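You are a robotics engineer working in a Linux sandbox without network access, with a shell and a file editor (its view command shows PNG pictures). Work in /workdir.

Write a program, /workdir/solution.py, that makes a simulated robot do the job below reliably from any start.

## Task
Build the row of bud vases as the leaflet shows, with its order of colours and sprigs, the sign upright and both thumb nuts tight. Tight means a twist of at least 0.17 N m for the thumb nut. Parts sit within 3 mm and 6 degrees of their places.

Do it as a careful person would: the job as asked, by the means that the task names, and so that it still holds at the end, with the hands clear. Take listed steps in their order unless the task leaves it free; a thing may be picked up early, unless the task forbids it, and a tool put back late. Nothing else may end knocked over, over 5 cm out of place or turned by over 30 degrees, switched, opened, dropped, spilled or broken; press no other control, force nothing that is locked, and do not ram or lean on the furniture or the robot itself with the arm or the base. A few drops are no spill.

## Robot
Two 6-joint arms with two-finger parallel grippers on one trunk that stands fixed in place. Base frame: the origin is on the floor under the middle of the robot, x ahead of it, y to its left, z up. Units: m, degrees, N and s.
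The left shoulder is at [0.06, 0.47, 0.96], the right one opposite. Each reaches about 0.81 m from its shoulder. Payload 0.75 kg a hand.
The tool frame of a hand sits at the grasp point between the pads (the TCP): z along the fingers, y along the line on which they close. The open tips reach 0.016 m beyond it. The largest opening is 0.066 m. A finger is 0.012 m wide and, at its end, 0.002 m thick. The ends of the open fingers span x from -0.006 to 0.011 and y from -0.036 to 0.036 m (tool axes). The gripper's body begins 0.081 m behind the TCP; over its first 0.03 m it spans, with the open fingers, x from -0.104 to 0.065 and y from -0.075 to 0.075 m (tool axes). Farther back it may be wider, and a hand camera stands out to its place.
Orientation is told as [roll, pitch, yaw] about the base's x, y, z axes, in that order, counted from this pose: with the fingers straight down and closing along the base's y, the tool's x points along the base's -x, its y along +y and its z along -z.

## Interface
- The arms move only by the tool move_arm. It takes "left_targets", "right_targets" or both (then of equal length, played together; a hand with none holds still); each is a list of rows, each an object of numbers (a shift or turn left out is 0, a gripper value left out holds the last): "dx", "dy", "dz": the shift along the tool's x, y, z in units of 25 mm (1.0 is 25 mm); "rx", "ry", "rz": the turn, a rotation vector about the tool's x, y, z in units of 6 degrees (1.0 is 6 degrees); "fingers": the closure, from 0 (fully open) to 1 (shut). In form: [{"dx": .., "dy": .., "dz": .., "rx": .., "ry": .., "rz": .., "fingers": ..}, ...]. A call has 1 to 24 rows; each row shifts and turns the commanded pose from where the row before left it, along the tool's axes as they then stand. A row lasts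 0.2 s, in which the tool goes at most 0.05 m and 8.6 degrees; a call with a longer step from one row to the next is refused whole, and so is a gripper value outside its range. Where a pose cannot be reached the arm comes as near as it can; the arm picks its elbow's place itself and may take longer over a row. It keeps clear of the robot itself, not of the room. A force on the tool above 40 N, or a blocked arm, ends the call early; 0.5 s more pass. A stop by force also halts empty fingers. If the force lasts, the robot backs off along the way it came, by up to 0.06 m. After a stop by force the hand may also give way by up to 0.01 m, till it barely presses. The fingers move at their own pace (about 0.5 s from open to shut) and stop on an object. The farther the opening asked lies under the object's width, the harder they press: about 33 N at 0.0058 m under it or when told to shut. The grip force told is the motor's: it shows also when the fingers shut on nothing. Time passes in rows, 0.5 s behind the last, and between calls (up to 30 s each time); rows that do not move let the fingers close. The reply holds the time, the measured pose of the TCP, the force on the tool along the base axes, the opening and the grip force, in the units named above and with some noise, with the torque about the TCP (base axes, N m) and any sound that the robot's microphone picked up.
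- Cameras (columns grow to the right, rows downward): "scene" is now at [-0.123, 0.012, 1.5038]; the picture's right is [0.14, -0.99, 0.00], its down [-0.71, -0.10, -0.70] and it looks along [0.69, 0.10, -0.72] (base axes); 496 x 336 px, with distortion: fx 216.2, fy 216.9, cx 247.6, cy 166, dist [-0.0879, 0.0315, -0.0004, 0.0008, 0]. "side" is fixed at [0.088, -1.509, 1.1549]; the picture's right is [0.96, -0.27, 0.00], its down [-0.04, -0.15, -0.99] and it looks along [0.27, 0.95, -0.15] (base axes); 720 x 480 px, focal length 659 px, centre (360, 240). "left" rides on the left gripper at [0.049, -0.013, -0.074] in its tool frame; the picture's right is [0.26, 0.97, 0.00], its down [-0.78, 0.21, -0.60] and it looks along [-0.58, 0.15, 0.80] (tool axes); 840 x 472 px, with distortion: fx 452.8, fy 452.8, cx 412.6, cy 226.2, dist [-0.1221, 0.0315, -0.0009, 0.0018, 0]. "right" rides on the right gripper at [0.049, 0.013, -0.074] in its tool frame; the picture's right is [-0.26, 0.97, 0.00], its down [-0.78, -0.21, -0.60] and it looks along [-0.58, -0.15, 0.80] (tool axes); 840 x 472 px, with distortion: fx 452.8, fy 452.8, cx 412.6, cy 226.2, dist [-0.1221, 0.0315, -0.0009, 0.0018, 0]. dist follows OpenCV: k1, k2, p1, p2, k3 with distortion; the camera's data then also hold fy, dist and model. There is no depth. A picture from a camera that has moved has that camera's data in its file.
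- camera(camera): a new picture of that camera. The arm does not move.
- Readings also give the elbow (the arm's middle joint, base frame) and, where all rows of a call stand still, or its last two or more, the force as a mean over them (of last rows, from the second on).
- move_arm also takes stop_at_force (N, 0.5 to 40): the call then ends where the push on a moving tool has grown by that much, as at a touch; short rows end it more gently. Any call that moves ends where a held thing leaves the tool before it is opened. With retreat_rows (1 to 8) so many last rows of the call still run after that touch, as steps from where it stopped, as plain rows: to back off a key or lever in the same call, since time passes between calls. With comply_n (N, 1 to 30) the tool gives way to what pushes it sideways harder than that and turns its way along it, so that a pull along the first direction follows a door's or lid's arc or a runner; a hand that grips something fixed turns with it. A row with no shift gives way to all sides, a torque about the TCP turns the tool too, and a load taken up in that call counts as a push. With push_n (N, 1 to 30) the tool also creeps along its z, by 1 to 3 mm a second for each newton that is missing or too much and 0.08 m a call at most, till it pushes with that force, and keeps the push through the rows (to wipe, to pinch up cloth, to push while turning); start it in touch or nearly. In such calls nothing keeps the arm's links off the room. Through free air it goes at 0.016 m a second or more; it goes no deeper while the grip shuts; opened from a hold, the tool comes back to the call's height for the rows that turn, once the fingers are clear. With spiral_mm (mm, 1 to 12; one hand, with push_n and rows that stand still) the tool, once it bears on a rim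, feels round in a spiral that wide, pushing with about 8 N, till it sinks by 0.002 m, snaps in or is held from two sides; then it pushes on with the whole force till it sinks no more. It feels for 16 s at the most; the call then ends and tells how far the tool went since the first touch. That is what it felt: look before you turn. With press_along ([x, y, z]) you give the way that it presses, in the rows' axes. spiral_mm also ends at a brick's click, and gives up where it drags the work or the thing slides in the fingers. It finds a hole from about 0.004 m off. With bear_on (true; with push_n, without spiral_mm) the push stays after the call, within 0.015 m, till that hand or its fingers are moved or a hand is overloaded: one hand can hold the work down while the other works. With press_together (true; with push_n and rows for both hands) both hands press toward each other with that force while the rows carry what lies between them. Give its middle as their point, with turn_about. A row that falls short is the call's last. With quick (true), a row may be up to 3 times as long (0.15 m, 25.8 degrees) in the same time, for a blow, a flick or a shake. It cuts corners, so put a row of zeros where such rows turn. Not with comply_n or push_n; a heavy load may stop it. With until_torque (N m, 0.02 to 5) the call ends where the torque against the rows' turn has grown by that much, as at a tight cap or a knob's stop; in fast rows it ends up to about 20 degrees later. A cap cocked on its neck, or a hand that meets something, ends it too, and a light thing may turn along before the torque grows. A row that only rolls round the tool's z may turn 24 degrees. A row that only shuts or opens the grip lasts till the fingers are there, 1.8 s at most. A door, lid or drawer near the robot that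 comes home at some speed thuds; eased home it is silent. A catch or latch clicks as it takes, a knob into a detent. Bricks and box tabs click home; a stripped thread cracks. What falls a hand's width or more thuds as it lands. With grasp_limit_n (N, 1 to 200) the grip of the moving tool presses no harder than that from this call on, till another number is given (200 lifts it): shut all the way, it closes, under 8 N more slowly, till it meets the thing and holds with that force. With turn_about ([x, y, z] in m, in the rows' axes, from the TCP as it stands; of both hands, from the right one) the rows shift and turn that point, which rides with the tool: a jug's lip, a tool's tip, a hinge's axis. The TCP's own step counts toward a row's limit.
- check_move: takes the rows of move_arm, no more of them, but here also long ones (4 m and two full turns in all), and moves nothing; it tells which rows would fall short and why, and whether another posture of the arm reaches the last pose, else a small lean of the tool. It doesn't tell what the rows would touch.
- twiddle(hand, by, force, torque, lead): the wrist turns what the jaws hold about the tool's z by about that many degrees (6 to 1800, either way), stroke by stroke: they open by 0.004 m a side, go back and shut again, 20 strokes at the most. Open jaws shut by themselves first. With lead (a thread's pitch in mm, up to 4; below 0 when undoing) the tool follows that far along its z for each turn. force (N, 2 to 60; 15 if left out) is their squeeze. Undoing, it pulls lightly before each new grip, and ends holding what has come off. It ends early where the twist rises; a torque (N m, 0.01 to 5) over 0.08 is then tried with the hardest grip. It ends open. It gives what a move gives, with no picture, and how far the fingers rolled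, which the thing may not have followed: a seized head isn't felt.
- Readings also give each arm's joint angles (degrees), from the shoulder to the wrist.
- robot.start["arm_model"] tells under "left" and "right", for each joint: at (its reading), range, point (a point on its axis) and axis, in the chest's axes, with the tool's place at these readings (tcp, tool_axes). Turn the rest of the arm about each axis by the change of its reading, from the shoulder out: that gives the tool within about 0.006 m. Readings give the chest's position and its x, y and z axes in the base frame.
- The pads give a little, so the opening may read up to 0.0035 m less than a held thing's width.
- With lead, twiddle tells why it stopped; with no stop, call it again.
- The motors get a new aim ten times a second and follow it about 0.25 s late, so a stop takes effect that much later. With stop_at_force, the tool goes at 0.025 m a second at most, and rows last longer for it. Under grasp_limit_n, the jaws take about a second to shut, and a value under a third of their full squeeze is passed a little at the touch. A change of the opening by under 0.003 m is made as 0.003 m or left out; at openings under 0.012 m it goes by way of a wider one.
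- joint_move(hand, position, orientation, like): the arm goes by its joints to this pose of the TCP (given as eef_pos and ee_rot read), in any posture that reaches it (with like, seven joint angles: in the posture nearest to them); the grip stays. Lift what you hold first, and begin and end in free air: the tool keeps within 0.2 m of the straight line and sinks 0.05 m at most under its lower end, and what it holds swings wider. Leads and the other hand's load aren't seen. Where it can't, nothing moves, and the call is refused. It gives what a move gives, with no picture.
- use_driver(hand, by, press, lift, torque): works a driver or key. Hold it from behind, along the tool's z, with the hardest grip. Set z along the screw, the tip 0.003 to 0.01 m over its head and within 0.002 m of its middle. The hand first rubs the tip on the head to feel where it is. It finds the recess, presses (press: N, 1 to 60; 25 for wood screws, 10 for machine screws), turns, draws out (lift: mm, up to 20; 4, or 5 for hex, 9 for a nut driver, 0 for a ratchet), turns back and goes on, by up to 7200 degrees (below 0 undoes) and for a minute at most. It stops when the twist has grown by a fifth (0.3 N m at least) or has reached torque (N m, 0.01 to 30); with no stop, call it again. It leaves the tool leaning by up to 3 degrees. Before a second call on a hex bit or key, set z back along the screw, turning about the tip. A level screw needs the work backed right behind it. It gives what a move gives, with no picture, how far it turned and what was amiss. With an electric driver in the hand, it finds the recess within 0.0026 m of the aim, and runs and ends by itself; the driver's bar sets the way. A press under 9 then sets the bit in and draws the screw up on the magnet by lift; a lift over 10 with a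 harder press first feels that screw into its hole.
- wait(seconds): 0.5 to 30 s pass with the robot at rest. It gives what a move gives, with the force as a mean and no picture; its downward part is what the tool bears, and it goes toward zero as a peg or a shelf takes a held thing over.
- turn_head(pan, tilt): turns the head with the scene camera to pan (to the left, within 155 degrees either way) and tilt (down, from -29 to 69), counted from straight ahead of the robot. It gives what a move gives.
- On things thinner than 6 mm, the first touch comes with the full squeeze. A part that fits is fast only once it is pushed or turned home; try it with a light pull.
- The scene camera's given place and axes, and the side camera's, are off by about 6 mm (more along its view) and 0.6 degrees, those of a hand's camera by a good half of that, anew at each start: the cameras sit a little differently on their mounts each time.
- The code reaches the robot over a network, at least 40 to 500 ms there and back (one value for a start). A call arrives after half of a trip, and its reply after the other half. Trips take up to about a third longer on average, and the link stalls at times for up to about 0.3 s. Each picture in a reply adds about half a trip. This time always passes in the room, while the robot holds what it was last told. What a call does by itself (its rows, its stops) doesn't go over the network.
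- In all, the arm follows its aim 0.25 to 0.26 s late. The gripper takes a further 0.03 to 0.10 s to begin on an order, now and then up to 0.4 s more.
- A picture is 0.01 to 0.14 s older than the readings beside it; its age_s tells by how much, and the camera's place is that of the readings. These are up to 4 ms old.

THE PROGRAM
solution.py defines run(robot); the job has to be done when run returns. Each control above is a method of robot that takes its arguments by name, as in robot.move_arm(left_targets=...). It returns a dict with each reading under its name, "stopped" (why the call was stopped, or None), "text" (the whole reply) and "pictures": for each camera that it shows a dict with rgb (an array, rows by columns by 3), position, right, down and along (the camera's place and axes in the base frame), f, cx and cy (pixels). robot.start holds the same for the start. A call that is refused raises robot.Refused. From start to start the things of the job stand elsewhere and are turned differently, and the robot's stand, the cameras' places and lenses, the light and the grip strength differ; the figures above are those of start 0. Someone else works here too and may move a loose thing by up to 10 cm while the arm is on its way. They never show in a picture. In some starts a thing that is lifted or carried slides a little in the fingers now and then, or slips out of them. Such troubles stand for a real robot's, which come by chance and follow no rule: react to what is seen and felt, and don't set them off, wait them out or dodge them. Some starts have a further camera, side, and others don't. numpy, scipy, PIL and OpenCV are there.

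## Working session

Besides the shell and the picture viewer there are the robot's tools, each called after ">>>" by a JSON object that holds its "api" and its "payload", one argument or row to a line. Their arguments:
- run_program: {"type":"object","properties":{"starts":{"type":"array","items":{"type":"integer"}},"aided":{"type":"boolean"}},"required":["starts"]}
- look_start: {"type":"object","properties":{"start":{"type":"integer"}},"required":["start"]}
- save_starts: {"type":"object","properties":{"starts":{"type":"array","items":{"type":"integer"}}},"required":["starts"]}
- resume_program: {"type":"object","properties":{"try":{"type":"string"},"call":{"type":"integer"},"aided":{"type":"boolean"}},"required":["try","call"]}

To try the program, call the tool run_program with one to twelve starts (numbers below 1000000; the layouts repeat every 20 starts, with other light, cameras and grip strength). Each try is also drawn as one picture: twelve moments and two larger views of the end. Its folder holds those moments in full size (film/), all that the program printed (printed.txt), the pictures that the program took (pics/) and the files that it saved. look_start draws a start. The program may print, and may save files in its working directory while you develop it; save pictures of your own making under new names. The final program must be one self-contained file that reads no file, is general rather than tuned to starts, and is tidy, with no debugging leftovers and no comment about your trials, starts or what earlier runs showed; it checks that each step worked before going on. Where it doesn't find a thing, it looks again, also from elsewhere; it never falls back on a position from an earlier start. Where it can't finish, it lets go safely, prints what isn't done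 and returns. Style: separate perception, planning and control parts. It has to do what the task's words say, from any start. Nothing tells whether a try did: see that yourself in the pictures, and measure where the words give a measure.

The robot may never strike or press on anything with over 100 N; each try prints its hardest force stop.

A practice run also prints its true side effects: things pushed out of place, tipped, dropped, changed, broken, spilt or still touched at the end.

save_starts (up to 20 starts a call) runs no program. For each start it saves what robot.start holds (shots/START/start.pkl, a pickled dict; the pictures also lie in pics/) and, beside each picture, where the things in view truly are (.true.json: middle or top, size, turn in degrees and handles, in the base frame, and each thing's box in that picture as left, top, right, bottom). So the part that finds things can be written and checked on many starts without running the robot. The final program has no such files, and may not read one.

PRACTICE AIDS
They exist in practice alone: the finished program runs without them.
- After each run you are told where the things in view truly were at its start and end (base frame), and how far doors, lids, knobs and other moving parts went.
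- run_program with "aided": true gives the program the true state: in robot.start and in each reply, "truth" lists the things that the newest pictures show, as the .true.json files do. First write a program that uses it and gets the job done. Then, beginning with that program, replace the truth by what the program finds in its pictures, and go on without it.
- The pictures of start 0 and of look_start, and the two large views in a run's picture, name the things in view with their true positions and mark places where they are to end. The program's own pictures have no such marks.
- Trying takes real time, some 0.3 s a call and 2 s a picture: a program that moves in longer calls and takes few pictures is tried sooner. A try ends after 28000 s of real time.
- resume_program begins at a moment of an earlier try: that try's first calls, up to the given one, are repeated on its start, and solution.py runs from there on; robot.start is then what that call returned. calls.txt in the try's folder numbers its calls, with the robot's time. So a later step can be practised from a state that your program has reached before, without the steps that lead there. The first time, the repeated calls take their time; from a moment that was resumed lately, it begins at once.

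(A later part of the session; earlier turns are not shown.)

View /workdir/dev/m.png

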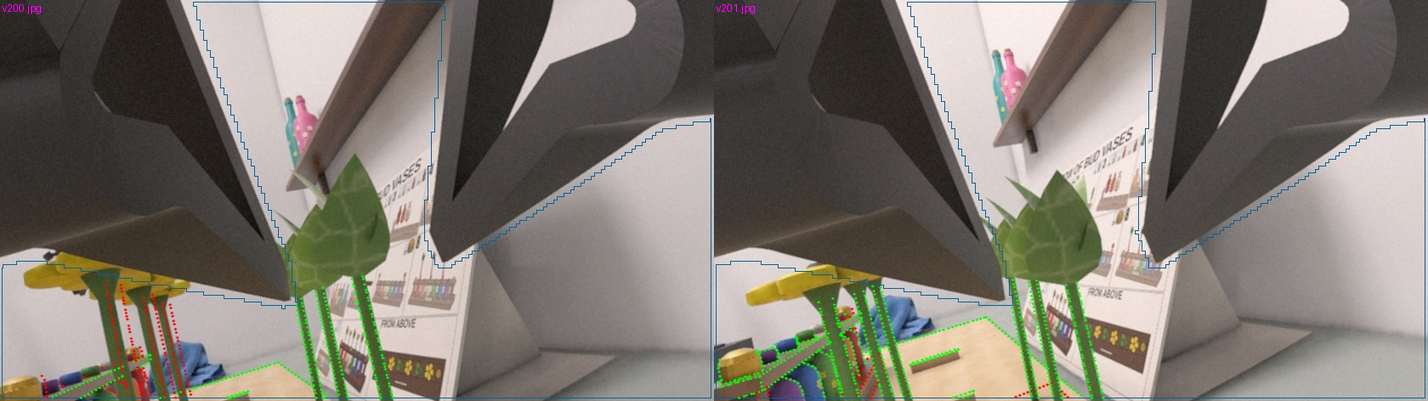

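```bash
cd /workdir && ls && wc -l src/*.py
```

```text
dev
pics
runs
shots
solution.py
src
start0
   112 src/a_math.py
   151 src/b_shape.py
    97 src/c_kinematics.py
   121 src/d_kit.py
   219 src/e_world.py
   106 src/f_picture.py
   290 src/g_view.py
    64 src/h_eyes.py
   325 src/i_plan.py
   196 src/j_control.py
   126 src/k_scout.py
   257 src/l_handler.py
   101 src/m_nuts.py
    84 src/n_job.py
  2249 total
```

```bash
cd /workdir && cat src/h_eyes.py src/k_scout.py
```

```text
# =====================================================================================
# Perception: looking at the scene
# =====================================================================================

def rockings(part):
    """Spreads of a part that may have shifted on its support, and leaned over, by a little."""
    return [spread((by, by, 0.1), by * MM / max(part.shape.size, 0.04) / DEG) for by in (2, 5)]


class Eyes:
    def __init__(self, link, world):
        self.link, self.world = link, world

    def look(self, hand, at_fingers=False):
        view = View(self.world, hand.camera, self.link.picture(hand.side))
        if at_fingers:
            view.fit(list(hand.fingers.values()))
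        view.mask(hand.fingers.values())
        view.mask(self.world.other(hand).solids, 3 * MM)
        view.fit_all()
        return view

    def track(self, hand):
        """A look that also follows the tray or the base, if it has been nudged."""
        view = self.look(hand)
        for carrier in (self.world.tray, self.world.base):
            riders = self.world.riders(carrier)
            if sum(view.evidence[body].samples for body in riders) > 150 and view.agreement(riders) < 0.5:
                view.refit(carrier, (sliding(3, 0.7), sliding(12, 2)), gain=0.2)
                log("TRACK", carrier.name, d6(difference(carrier.local, np.eye(4))), view.agreement(riders))
        return view

    def find_tray(self):
        world = self.world
        view = View(world, world.scene_camera, self.link.picture("scene"))
        attitudes = [level_pose(0, 0, 0, yaw) for yaw in around(12 * DEG, 3 * DEG)]
        places = lattice(np.arange(0.35, 0.75, 0.012), around(0.2, 0.012), np.arange(0.69, 0.82, 0.03))
        if view.search(world.tray, None, attitudes, places, spread(100, (0, 0, 5))):
            view.balance_colours()
        return view

    def expect_in_racks(self):
        world, racks = self.world, self.world.racks
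        for post, y in zip(world.posts, (40, -40)):
            world.put(post, racks["post rack"], pose(Y * y * MM), spread((0.7, 0.7, 0.1), (1, 1, 2)))
        world.put(world.sign, racks["sign rack"], np.eye(4), spread((0.5, 0.7, 0.1), (0.2, 1.5, 0.7)))
        world.put(world.rail, racks["rail rack"], pose(Z * REST_HEIGHT * MM), sliding(1.5, 0.5))
        rack = racks["sprig rack"]
        for sprig, (x, y) in zip(world.sprigs, lattice((35, -35), (-60, 0, 60))):
            world.put(sprig, rack, level_pose(x * MM, y * MM, 0),
                      spread((0.8, 0.8, 0.1), (2.5, 2.5, 0)), rack.at(x, y, 25))

    def find(self, view, part, upright=False):
        """Searches a picture for a part that rests on the tray or the table."""
        world, step = self.world, 0.008 if part.kind in ("base", "rail") else 0.003
        attitudes = [resting(part, pitch, height, turn) for pitch, height, turns in RESTS[part.kind]
                     if pitch == 0 or not upright for turn in turns]
        places = lattice(np.arange(-0.34, 0.2, step), around(0.55 - part.shape.size, step), (0,))
        pixels = view.pixels(carry(world.tray.pose, places + Z * part.shape.middle / 2))
        places = places[view.picture.shows(pixels)]
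        if not upright:
            places[:, 2] = world.top_under(places, part)
        doubt = spread(6, 5) if part.kind == "sprig" else sliding(2 * step / MM, 4)
        return view.search(part, world.tray, attitudes, places, doubt, 4 if upright else 10)
# =====================================================================================
# Skills: taking the cameras to where things can be seen
# =====================================================================================

class Scout:
    # Target on the tray in mm, distance in m, swing and tilt in degrees and opening in mm, for the
    # left hand. The postures differ enough to tell the errors of the arm's joints apart.
    SURVEY = ((-10, 310, 0.38, 0, 0, 66), (-50, 310, 0.32, 35, 15, 66), (-30, 130, 0.30, -25, 0, 66),
              (-68, -20, 0.26, 10, 30, 45), (-68, 120, 0.22, 45, 10, 45))

    def __init__(self, link, world, planner, arms):
        self.link, self.world, self.planner, self.arms = link, world, planner, arms
        self.eyes = Eyes(link, world)

    def park(self, hand):
        rest = pose(hand.shoulder + (0.26, 0.04 * SIDES[hand.side], 0.06), FINGERS_DOWN)
        if length(rest[:3, 3] - hand.position) > 0.05:
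            self.arms[hand].travel(rest, 0.04)

    def use(self, hand):
        """The arm of a hand, with the other one out of its way."""
        self.park(self.world.other(hand))
        return self.arms[hand]

    def survey(self):
        """Finds the tray and the parts on it, and calibrates both arms against them."""
        blank = self.world.state()
        for pan, shift in ((0, 0), (8, 35), (-8, -35), (15, 70)):
            view = self._find_tray(pan)
            if self.world.tray.located:
                self.eyes.find(view, self.world.base, upright=True)
                self.eyes.expect_in_racks()
                if all(self._calibrate(hand, shift) for hand in self.arms):
                    return
            self.world.restore(blank)
        raise Setback("the pictures of the tray do not agree")

    def _find_tray(self, pan):
        for hand in self.arms:
            self.park(hand)
        self.link.call("turn_head", pan=pan, tilt=48)
        return self.eyes.find_tray()

    def _calibrate(self, hand, shift):
        world, arm, sign, agreements = self.world, self.use(hand), SIDES[hand.side], []
        for x, y, distance, swing, tilt, opening in self.SURVEY:
            target = world.tray.at(x, sign * (y - shift), 25)[:3, 3]
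            arm.travel(self.planner.viewpoint(hand, target, distance, sign * swing, tilt), 0.04, opening * MM)
            view = self.eyes.look(hand, at_fingers=True)
            agreements.append(view.agreement())
            for part in (world.base, world.rail, *(world.vases if sign > 0 else world.nuts)):
                if agreements[-1] > 0.6 and (not part.located or view.evidence[part].refutes):
                    part.located = False
                    self.eyes.find(view, part, upright=True)
        log("agreements", np.round(agreements, 2))
        return min(np.median(agreements[-3:]), agreements[-1]) > 0.6

    def view(self, hand, target, distance, swing=0, tilt=20):
        self.arms[hand].travel(self.planner.viewpoint(hand, target, distance, swing, tilt), 0.03,
                               None if self.world.held_by(hand) else FULL_OPENING)
        return self.eyes.track(hand)

    def nearest_hand(self, target):
        hand = min(self.arms, key=lambda hand: length(target - hand.shoulder)
                   + bool(self.world.held_by(hand)))
        self.use(hand)
        return hand

    def require(self, view, *parts):
        """Gives up as lost the named parts that a view does not confirm, and any that it refutes."""
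        lost = [part for part in self.world.parts if part in view.evidence
                and not part.held and not view.evidence[part].confirms
                and (view.evidence[part].refutes or part in parts)]
        lost = [part for part in lost if not view.refit(part, rockings(part), pose(part.position))]
        if lost:
            log("LOST", [(part.name, view.evidence[part]) for part in lost])
            for part in lost:
                part.located = False
            raise Setback("not seen where expected: " + ", ".join(part.name for part in lost))

    def find_lost(self):
        if self.world.lost() and not self._tray_in_place():
            self._find_tray(0)
            if not self._tray_in_place():
                raise Setback("the tray is not where it is thought to be")
        for part in self.world.lost():
            self.find(part)

    def _tray_in_place(self):
        ends = [self.world.tray.at(-20, y, 25)[:3, 3] for y in (-300, 300)]
        return max(self.view(self.nearest_hand(end), end, 0.38, 0, 0).agreement() for end in ends) > 0.55

    def find(self, part):
        """Looks for a part about where it was last, then all over the tray and the table before it."""
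        tray, former = self.world.tray, (part.parent, part.local)
        spots = list(carry(tray.pose, lattice((-0.14, 0.05), around(0.36, 0.18), (0,))))
        if part.parent is not None:
            last = np.r_[part.middle[:2], tray.position[2]]
            spots = [last, last] + sorted(spots, key=lambda spot: length(spot - last))
        for spot, swing in zip(spots, itertools.cycle((0, 40, -30))):
            view = self.view(self.nearest_hand(spot), spot, 0.32, swing, 0)
            if spot is spots[0] and former[0] is not None:
                self.world.put(part, *former, rockings(part)[0], pose(part.position))
                view.fit([part])
                if view.evidence[part].convinces and self.examine(part):
                    return
                part.located = False
            if self.eyes.find(view, part) and self.examine(part):
                return
            part.located = False
        raise Setback(f"the {part.name} is nowhere to be seen")

    def examine(self, part):
        """Looks at a part closely from three sides; tells whether it is really there."""
        evidence = []
        for swing in (-35, 35, 0):
            middle = part.middle
            self.world.unsettle(part, sliding(0.4, 0.4), pose(middle))
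            view = self.view(self.nearest_hand(middle), middle, 0.17 + part.shape.size / 2, swing, 10)
            if view.evidence[part].edges < 0.65:
                view.refit(part, (sliding(3, 4), *rockings(part), spread(5, 8)), pose(middle), 0.12)
            evidence.append(view.evidence[part])
            if evidence[-1].refutes:
                break
        log("examined", part.name, d6(difference(part.pose, np.eye(4))), [(e.samples, round(e.edges, 2), round(e.colour, 2)) for e in evidence])
        return any(e.convinces for e in evidence) and all(e.confirms or e.samples < 25 for e in evidence)
```

```bash
cd /workdir && cat src/l_handler.py
```

```text
# =====================================================================================
# Skills: picking parts up and setting them in their seats
# =====================================================================================

class Handler:
    def __init__(self, scout):
        self.scout, self.world = scout, scout.world
        self.planner, self.eyes = scout.planner, scout.eyes
        self.move, self.origin = None, None

    @property
    def arm(self):
        return self.scout.arms[self.move.hand]

    def place(self, part, seat):
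        if part.held or not seat.holds(part):
            self.bring(part, seat)
            self.release(part)

    def bring(self, part, seat):
        """Takes a part into a seat, by way of the table where no one grip will do, and holds on."""
        if not part.held:
            self.put_back()
        for _ in range(6):
            if not part.held:
                self._fetch(part, seat)
            self._insert(part)
            if self.move.seat is seat:
                return
            self.release(part)
        raise Setback(f"the {part.name} cannot be taken to its place")

    def release(self, part):
        """Lets go, draws the hand back and sees that the part stays."""
        arm, seat = self.arm, self.move.seat
        self.let_go(part)
        arm.slide(backed(arm.hand.pose, APPROACH))
        if part.kind == "sprig":
            self.world.unsettle(part, spread((2, 2, 0), (5, 5, 0)), part.at(0, 0, 60))
        view = self.eyes.track(arm.hand)
        seen = view.refit(part, (sliding(3, 3), spread(2, 2), spread(6, 5)), pose(part.position), 0.08)
        log("   released", d6(difference(part.pose, seat.pose @ self.move.turn)), ev(view, part))
        if HANDLING[part.kind].slim or not (seen and seat.holds(part)):
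            view = self._second_view()
            self.scout.require(view, *([] if seen and view.evidence[part].samples < 25 else [part]))
            log("   second", d6(difference(part.pose, seat.pose @ self.move.turn)), ev(view, part))
        if seat.depth and not seat.holds(part):
            part.located = False
            raise Setback(f"the {part.name} did not stay in its place")

    def let_go(self, part):
        seat, home = self.move.seat, self.move.seat.local @ self.move.turn
        self.arm.set_fingers(HANDLING[part.kind].openings[1] * MM)
        if not seat.depth:
            home[:2, 3] = carry(inverse(seat.carrier.pose), part.position)[:2]
        doubt = spread((0.8, 0.8, 0.3), (0.5, 0.5 + abs(seat.lean) / DEG / 2, 1))
        self.world.put(part, seat.carrier, home, doubt)

    def recover(self):
        """After a setback: notes what has left the fingers, and raises the hands clear."""
        for hand, arm in self.scout.arms.items():
            part = self.world.held_by(hand)
            if part and not self._feels(part):
                self._lose(part)
                part = None
            if not part and hand.opening < 0.01:
                arm.set_fingers(0.012)
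            if self.planner.room(hand, [hand.pose], 0.01) < 0.01:
                arm.slide(shifted(hand.pose, Z * self.planner.rise(part)) if part
                          else backed(hand.pose, APPROACH))

    def put_back(self):
        """Empties the hands."""
        for part in filter(None, map(self.world.held_by, self.scout.arms)):
            self._replan(part, self.origin)
            try:
                self._insert(part)
            except Setback:
                if not self._feels(part) or self.move.seat.misses(part)[1] > 0.01:
                    raise
                self._lower(part, 0)
            self.release(part)

    def wiggle(self, part, aside, radius, force):
        tool = self._above(part, self.move.seat.misses(part)[0] - MM, aside)
        path, reach = [], np.abs(HANDLING[part.kind].feet).max() * MM
        for angle in np.linspace(0, 4 * np.pi, 13)[1:]:
            turn = 0.7 * np.sin(1.5 * angle) / reach if reach else 0
            step = np.array([np.cos(angle), np.sin(angle), 0, 0, 0, turn]) * np.sin(angle / 4)
            path.append(self.arm.hand.angles_for(displaced(tool, step * radius)))
        self.arm.follow(path, push=-Z * force)

    def _fetch(self, part, seat):
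        try:
            # From where the hand takes the sign, its camera sees only the sign's edge.
            if part is self.world.sign and not self.scout.examine(part):
                raise Setback("the sign is not where it was")
            self.origin = self.planner.origin(part)
            move = self.planner.next_move(part, self.origin, seat)
            if move is None:
                raise Setback(f"there is no way to grip the {part.name}")
            self.move = move
            log(part.name, move.hand.side, "tilt", round(180 - tilt_of(move.tool) / DEG), mm(carry(move.tool, PAD)), mm(part.position), "" if move.seat is seat else "via table")
            self._close_in(part)
            self._grasp(part)
        except Setback:
            part.located = False
            raise
        self._lift(part)

    def _close_in(self, part):
        arm, expected = self.scout.use(self.move.hand), part.local @ self.move.tool
        arm.travel(backed(part.pose @ self.move.tool, APPROACH),
                   opening=max(HANDLING[part.kind].openings[0], 40) * MM)
        view = self.eyes.track(arm.hand)
        if part is self.world.sign:
            self.scout.require(view)
            return
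        if view.evidence[part].edges < 0.6:
            view.refit(part, rockings(part), pose(part.position), 0.15)
        self.scout.require(view, part)
        if length(difference(part.local @ self.move.tool, expected)[:3]) > 6 * MM:
            log("   MOVED", d6(difference(part.local @ self.move.tool, expected)))
            raise Setback(f"the {part.name} is not quite where it was")

    def _grasp(self, part):
        arm, tool, handling = self.arm, self.move.tool, HANDLING[part.kind]
        if handling.slim:
            arm.set_fingers(handling.openings[0] * MM)
            arm.slide(backed(part.pose @ tool, 0.015))
        arm.slide(part.pose @ tool)
        self.scout.require(self.eyes.look(arm.hand))
        arm.settle(part.pose @ tool, 0.9 * MM)
        arm.set_fingers(handling.shut * MM, handling.force)
        if not self._feels(part):
            log("   opening", arm.hand.opening)
            arm.set_fingers(max(handling.openings[0] * MM, arm.hand.opening + 0.008))
            raise Setback(f"the fingers did not close on the {part.name}")

    def _lift(self, part):
        hand = self.move.hand
        self.world.put(part, hand, inverse(hand.pose) @ part.pose, spread(0.7, (0.7, 1, 1.5)),
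                       hand.pose @ pose(PAD))
        self._check_hold(part)
        upward = part.pose[:3, 2] if tilt_of(part.pose) < 10 * DEG else Z
        self.arm.slide(shifted(hand.pose, (self.origin.depth + HOVER) * upward), 0.006)
        self._check_hold(part)
        self._allow_for_slip(part)

    def _feels(self, part):
        handling, opening = HANDLING[part.kind], self.move.hand.opening / MM
        return max(handling.shut + 0.5, handling.width - 4) < opening < handling.width + 2.5

    def _lose(self, part):
        """A part that has slipped out is first looked for in the seat that it was over, if any."""
        tray = self.world.tray
        place = tray, inverse(tray.pose) @ part.pose
        for seat, turn in ((self.origin, np.eye(4)), (self.move.seat, self.move.turn)):
            if seat.misses(part)[1] < 8 * MM:
                place = seat.carrier, seat.local @ turn
        self.world.put(part, *place, np.zeros(6))
        part.located = False

    def _check_hold(self, part, second_view=None):
        """Sees how a part lies in the fingers now."""
        hand = part.parent
        if not self._feels(part):
            raise Setback(f"the {part.name} has left the fingers")
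        pad = hand.pose @ pose(PAD)
        self.world.unsettle(part, spread(0.2, 0.2), pad)
        view = second_view or self.eyes.track(hand)
        if second_view or not HANDLING[part.kind].slim:
            view.refit(part, (spread((2, 0.3, 2), (1, 3, 1)), spread((6, 0.5, 6), (2, 10, 2))), pad)
        log("   hold", hand.opening, d6(difference(part.local @ self.move.tool @ pose(PAD), pose(PAD))), ev(view, part, self.move.seat.carrier))
        return view

    def _allow_for_slip(self, part):
        """Plans anew for a part that has slid or swung in the fingers; tells whether it had to."""
        slip = difference(inverse(part.local) @ pose(PAD), self.move.tool @ pose(PAD))
        if slip[2] > HANDLING[part.kind].play * MM:
            return self._replan(part, self.origin)
        return length(slip[3:]) > 8 * DEG and self._replan(part, self.move.seat, self.origin)

    def _replan(self, part, *seats):
        move = self.planner.set_down(part, seats)
        log("REPLAN", move and (move.seat is self.move.seat, move.seat is self.origin))
        self.move = move or self.move
        return move is not None

    def _second_view(self, swing=0):
        """The seat's mouth as the other hand sees it."""
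        mouth = self.move.seat.pose[:3, 3] + Z * (self.move.seat.depth + 0.01)
        return self.scout.view(self.world.other(self.move.hand), mouth, 0.24, swing, 25)

    def _check_aim(self, part):
        """Makes sure of both the held part and its seat, if need be with the other hand's camera."""
        carrier, view = self.move.seat.carrier, self._check_hold(part)
        seat_seen = view.evidence[carrier].confirms or carrier not in self.world.parts
        part_seen = view.evidence[part].confirms and not HANDLING[part.kind].slim
        if not (seat_seen and part_seen):
            self.world.unsettle(part, spread((0.7, 0.3, 0.7), (0.7, 1.8, 0.7)),
                                part.parent.pose @ pose(PAD))
            views = (self._check_hold(part, self._second_view(swing)) for swing in (0, 30, -30))
            view = next((view for view in views if part_seen or view.evidence[part].confirms), None)
            if view is None:
                self._replan(part, *({self.origin} - {self.move.seat}))
                raise Setback(f"the {part.name} is not seen in the fingers")
        self.scout.require(view, *([] if seat_seen else [carrier]))

    def _hover(self, part):
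        for _ in range(3):
            self.scout.use(self.move.hand).travel(self._above(part, self.move.seat.depth + HOVER))
            self._check_aim(part)
            if not self._allow_for_slip(part):
                return
        raise Setback(f"the {part.name} keeps shifting in the fingers")

    def _insert(self, part):
        arm, feet = self.arm, np.array(HANDLING[part.kind].feet) * MM
        self._hover(part)
        for attempt in range(8):
            seat = self.move.seat
            aside = rotation(Z * attempt * 2.4) @ X * 0.5 * MM * np.sqrt(max(attempt - 1, 0))
            arm.settle(self._above(part, seat.depth + 3 * MM, aside), min(seat.slack / 2.7, 2 * MM),
                       carry(part.local, feet))
            if self._lower(part, aside) and seat.force:
                arm.press(seat.force)
            self.world.unsettle(self.world.base, sliding(0.5, 0.2))
            self._check_hold(part, self._second_view() if part is self.world.sign else None)
            log("   in", mm(seat.misses(part)))
            if seat.holds(part) and seat.misses(part)[0] < seat.slack:
                return
            arm.slide(self._above(part, seat.depth + 6 * MM), 5 * MM, push=np.zeros(3))
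            self._check_aim(part)
            if self._allow_for_slip(part):
                self._hover(part)
        self._replan(part, self.origin)
        raise Setback(f"the {part.name} did not enter its place")

    def _above(self, part, height, aside=0):
        """The tool pose that has a held part so far above its place."""
        return shifted(self.move.seat.entry @ self.move.turn, Z * height + aside) @ inverse(part.local)

    def _lower(self, part, aside):
        """Goes down in short strides, and wiggles where the part catches; tells if it got home."""
        seat, stalls = self.move.seat, 0
        while (height := seat.misses(part)[0]) > 1.8 * MM and stalls < 2:
            log("   at", mm(seat.misses(part)))
            clear = 12 * MM < height < seat.depth - 12 * MM
            stride = min(0.03, height - 7 * MM) if clear else 5.5 * MM
            goal = max(height - stride, -MM)
            self.arm.slide(self._above(part, goal, aside), stride / 2.5, push=np.zeros(3))
            if seat.misses(part)[0] > max(goal + 2 * MM + stride / 10, 1.8 * MM):
                log("   wiggle", mm(seat.misses(part)))
                self.wiggle(part, aside, (1.3 + 0.7 * stalls) * MM, min(2 + stalls, seat.force))
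            stalls = stalls + 1 if seat.misses(part)[0] > height - MM else 0
        return stalls < 2
```

```bash
cd /workdir && cat src/m_nuts.py src/n_job.py
```

```text
# =====================================================================================
# Skills: running a thumb nut down its stud
# =====================================================================================

class NutTurner:
    SWING = 165 * DEG  # of the wrist, to either side
    OPENING = HANDLING["nut"].openings[0] * MM
    # In N m, all above the 0.17 that count as tight. The fingers may slip before the first ones.
    TWISTS = (0.26, 0.24, 0.22, 0.2, 0.2, 0.18, 0.18)

    def __init__(self, handler, nut, home):
        self.handler, self.scout, self.world = handler, handler.scout, handler.world
        self.nut, self.post, self.home = nut, home.carrier, home
        self.stud = Seat(self.post, shifted(home.local, Z * NUT_TRAVEL * MM), 1.5, 2)
        self.arm = None

    def start(self):
        """Sets the nut on the stud and gives it the first few turns."""
        if self.nut.parent is self.post:
            self._approach()
        else:
            self.handler.bring(self.nut, self.stud)
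            self.arm = self.handler.arm
            self.handler.wiggle(self.nut, 0, 1.3 * MM, 2)
            log("   on stud", mm(self.stud.misses(self.nut)))
            self._run_down()
            self.handler.let_go(self.nut)
        for _ in range(3):
            self._stroke(-self.SWING, self._run_down)
        if self._withdraw() > NUT_TRAVEL * MM - MM:
            raise Setback("the nut has not taken the thread")

    def tighten(self):
        self._approach()
        twist = 0
        if any(self._stroke(-self.SWING, self._run_down) for _ in range(8)):
            twist = next((twist for twist, start in zip(self.TWISTS, itertools.cycle((-10, -25, 5)))
                          if self._stroke(start * DEG, partial(self._twist_to, twist))), 0)
        gap = self._withdraw()
        if not twist or gap > 2.8 * MM:
            raise Setback(f"the nut is not tight, and is seen {gap / MM:.1f} mm above the rail")
        print(f"a nut is tight: it took {twist} N m")

    def _approach(self):
        hand = self.scout.nearest_hand(self.nut.position)
        self.arm, outward = self.scout.arms[hand], self.nut.position - hand.shoulder
        heading = np.arctan2(outward[1], outward[0])
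        self.arm.travel(backed(self._tool(heading), APPROACH), opening=self.OPENING)
        self.scout.require(self._look(), self.nut)
        self.arm.slide(self._tool(heading))

    def _withdraw(self):
        """Leaves the nut, and tells how far it is from its home."""
        hand = self.arm.hand
        self.arm.roll(-hand.readings[5], 23.5 * DEG)
        self._look()
        self.arm.slide(backed(hand.pose, APPROACH))
        self.scout.require(self.scout.eyes.look(hand), self.nut)
        log("   gap", mm(self.home.misses(self.nut)))
        return self.home.misses(self.nut)[0]

    def _tool(self, heading):
        foot = self.nut.middle - self.nut.shape.middle
        return level_pose(*foot, heading) @ HANDLING["nut"].holds[0].tool

    def _look(self):
        world = self.world
        world.unsettle(self.nut, spread((0.1, 0.1, 1), 0))
        world.unsettle(self.post, spread((0.3, 0.3, 0), 0.3))
        world.unsettle(world.rail, sliding(1, 0.3))
        world.unsettle(world.base, sliding(0.5, 0.1))
        return self.scout.eyes.track(self.arm.hand)

    def _stroke(self, start, turn):
        """Takes a new grip with the wrist at start, makes a turn, and tells what that found."""
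        arm, hand, handling = self.arm, self.arm.hand, HANDLING["nut"]
        arm.roll(start - hand.readings[5], 23.5 * DEG)
        self.scout.require(self._look())
        arm.settle(self._tool(yaw_of(hand.pose) + np.pi), 0.8 * MM)
        arm.set_fingers(0, handling.force)
        log("   stroke", mm(self.home.misses(self.nut)), mm(carry(inverse(hand.pose), self.nut.position)), hand.opening, "rail", d6(difference(self.world.rail.local, np.eye(4))))
        try:
            if abs(hand.opening / MM - handling.width + 1) > 3.5:
                raise Setback("the fingers did not close on the nut")
            return turn()
        finally:
            arm.set_fingers(self.OPENING)

    def _run_down(self):
        """Turns slowly to the end of the wrist's swing; tells whether the nut came to its seat."""
        while (rest := self.SWING - self.arm.hand.readings[5]) > 10 * DEG:
            if self.arm.roll(min(rest, 112 * DEG), 4.8 * DEG, 0.1) or self.arm.twist > 0.3:
                return True
        return False

    def _twist_to(self, twist):
        """A short turn, as slipping fingers walk off the nut; tells whether the twist was reached."""
        reached = self.arm.roll(13 * DEG, 2 * DEG, twist)
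        self.arm.roll(5 * DEG, 3 * DEG)
        log("      twists", twist, reached, round(self.arm.twist, 2), self.arm.hand.opening)
        return reached and self.arm.twist > twist
# =====================================================================================
# The job
# =====================================================================================

class Job:
    ATTEMPTS = 9

    def __init__(self, robot):
        self.world = world = World()
        link, planner = Link(robot, world), Planner(world)
        arms = {hand: Arm(link, planner, hand) for hand in world.hands.values()}
        self.scout = Scout(link, world, planner, arms)
        self.handler = Handler(self.scout)
        self.seats = seats_by_leaflet(world)
        self.steps = list(self._steps())

    def run(self):
        try:
            while self.steps and self._carry_out(*self.steps[0]):
                del self.steps[0]
                checkpoint(f"s{len(self.steps)}")
        finally:
            self._stand_clear()
            print("NOT DONE: " + "; ".join(text for text, _ in self.steps) if self.steps else "done")

    def _steps(self):
        """The leaflet's steps in their order, each with a text and an action."""
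        world = self.world

        def placing(*parts):
            for k, part in enumerate(parts):
                yield f"place the {part.name}", partial(self._place, parts[:k + 1])

        left, right = (NutTurner(self.handler, nut, self.seats[nut]) for nut in world.nuts)
        yield "find the kit", self.scout.survey
        yield from placing(*world.posts, *world.vases, world.sign, world.rail)
        yield "start the left nut", left.start
        yield "start the right nut", right.start
        yield "tighten the right nut", right.tighten
        yield "tighten the left nut", left.tighten
        yield from placing(*world.sprigs)
        yield "check the whole", self._inspect

    def _carry_out(self, text, action):
        for attempt in range(self.ATTEMPTS):
            try:
                if attempt:
                    self.handler.recover()
                if self.world.tray.located:
                    self.scout.find_lost()
                action()
                return True
            except Setback as setback:
                print(f"{text}: {setback}")
                log("SETBACK", text, setback, D.calls)
                checkpoint(f"x{D.calls}")
        return False

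    def _place(self, parts):
        """Places those of the parts that are not, or no longer, in their seats."""
        for part in parts:
            self.handler.place(part, self.seats[part])

    def _inspect(self):
        for y in (90, -90):
            target = self.world.base.at(0, y, 80)[:3, 3]
            self.scout.require(self.scout.view(self.scout.nearest_hand(target), target, 0.3, 0, 15))
        log("final", *[f"{part.kind}{mm(seat.misses(part))}" for part, seat in self.seats.items()])
        astray = [part for part, seat in self.seats.items() if not seat.holds(part)]
        self._place([part for part in astray if part.kind in ("sign", "sprig")])
        if astray:
            raise Setback("out of place: " + ", ".join(part.name for part in astray))

    def _stand_clear(self):
        parking = [partial(self.scout.park, hand) for hand in self.scout.arms]
        for action in (self.handler.recover, self.handler.put_back, *parking):
            try:
                action()
            except Setback as setback:
                print(f"standing clear: {setback}")


def run(robot):
    Job(robot).run()
```

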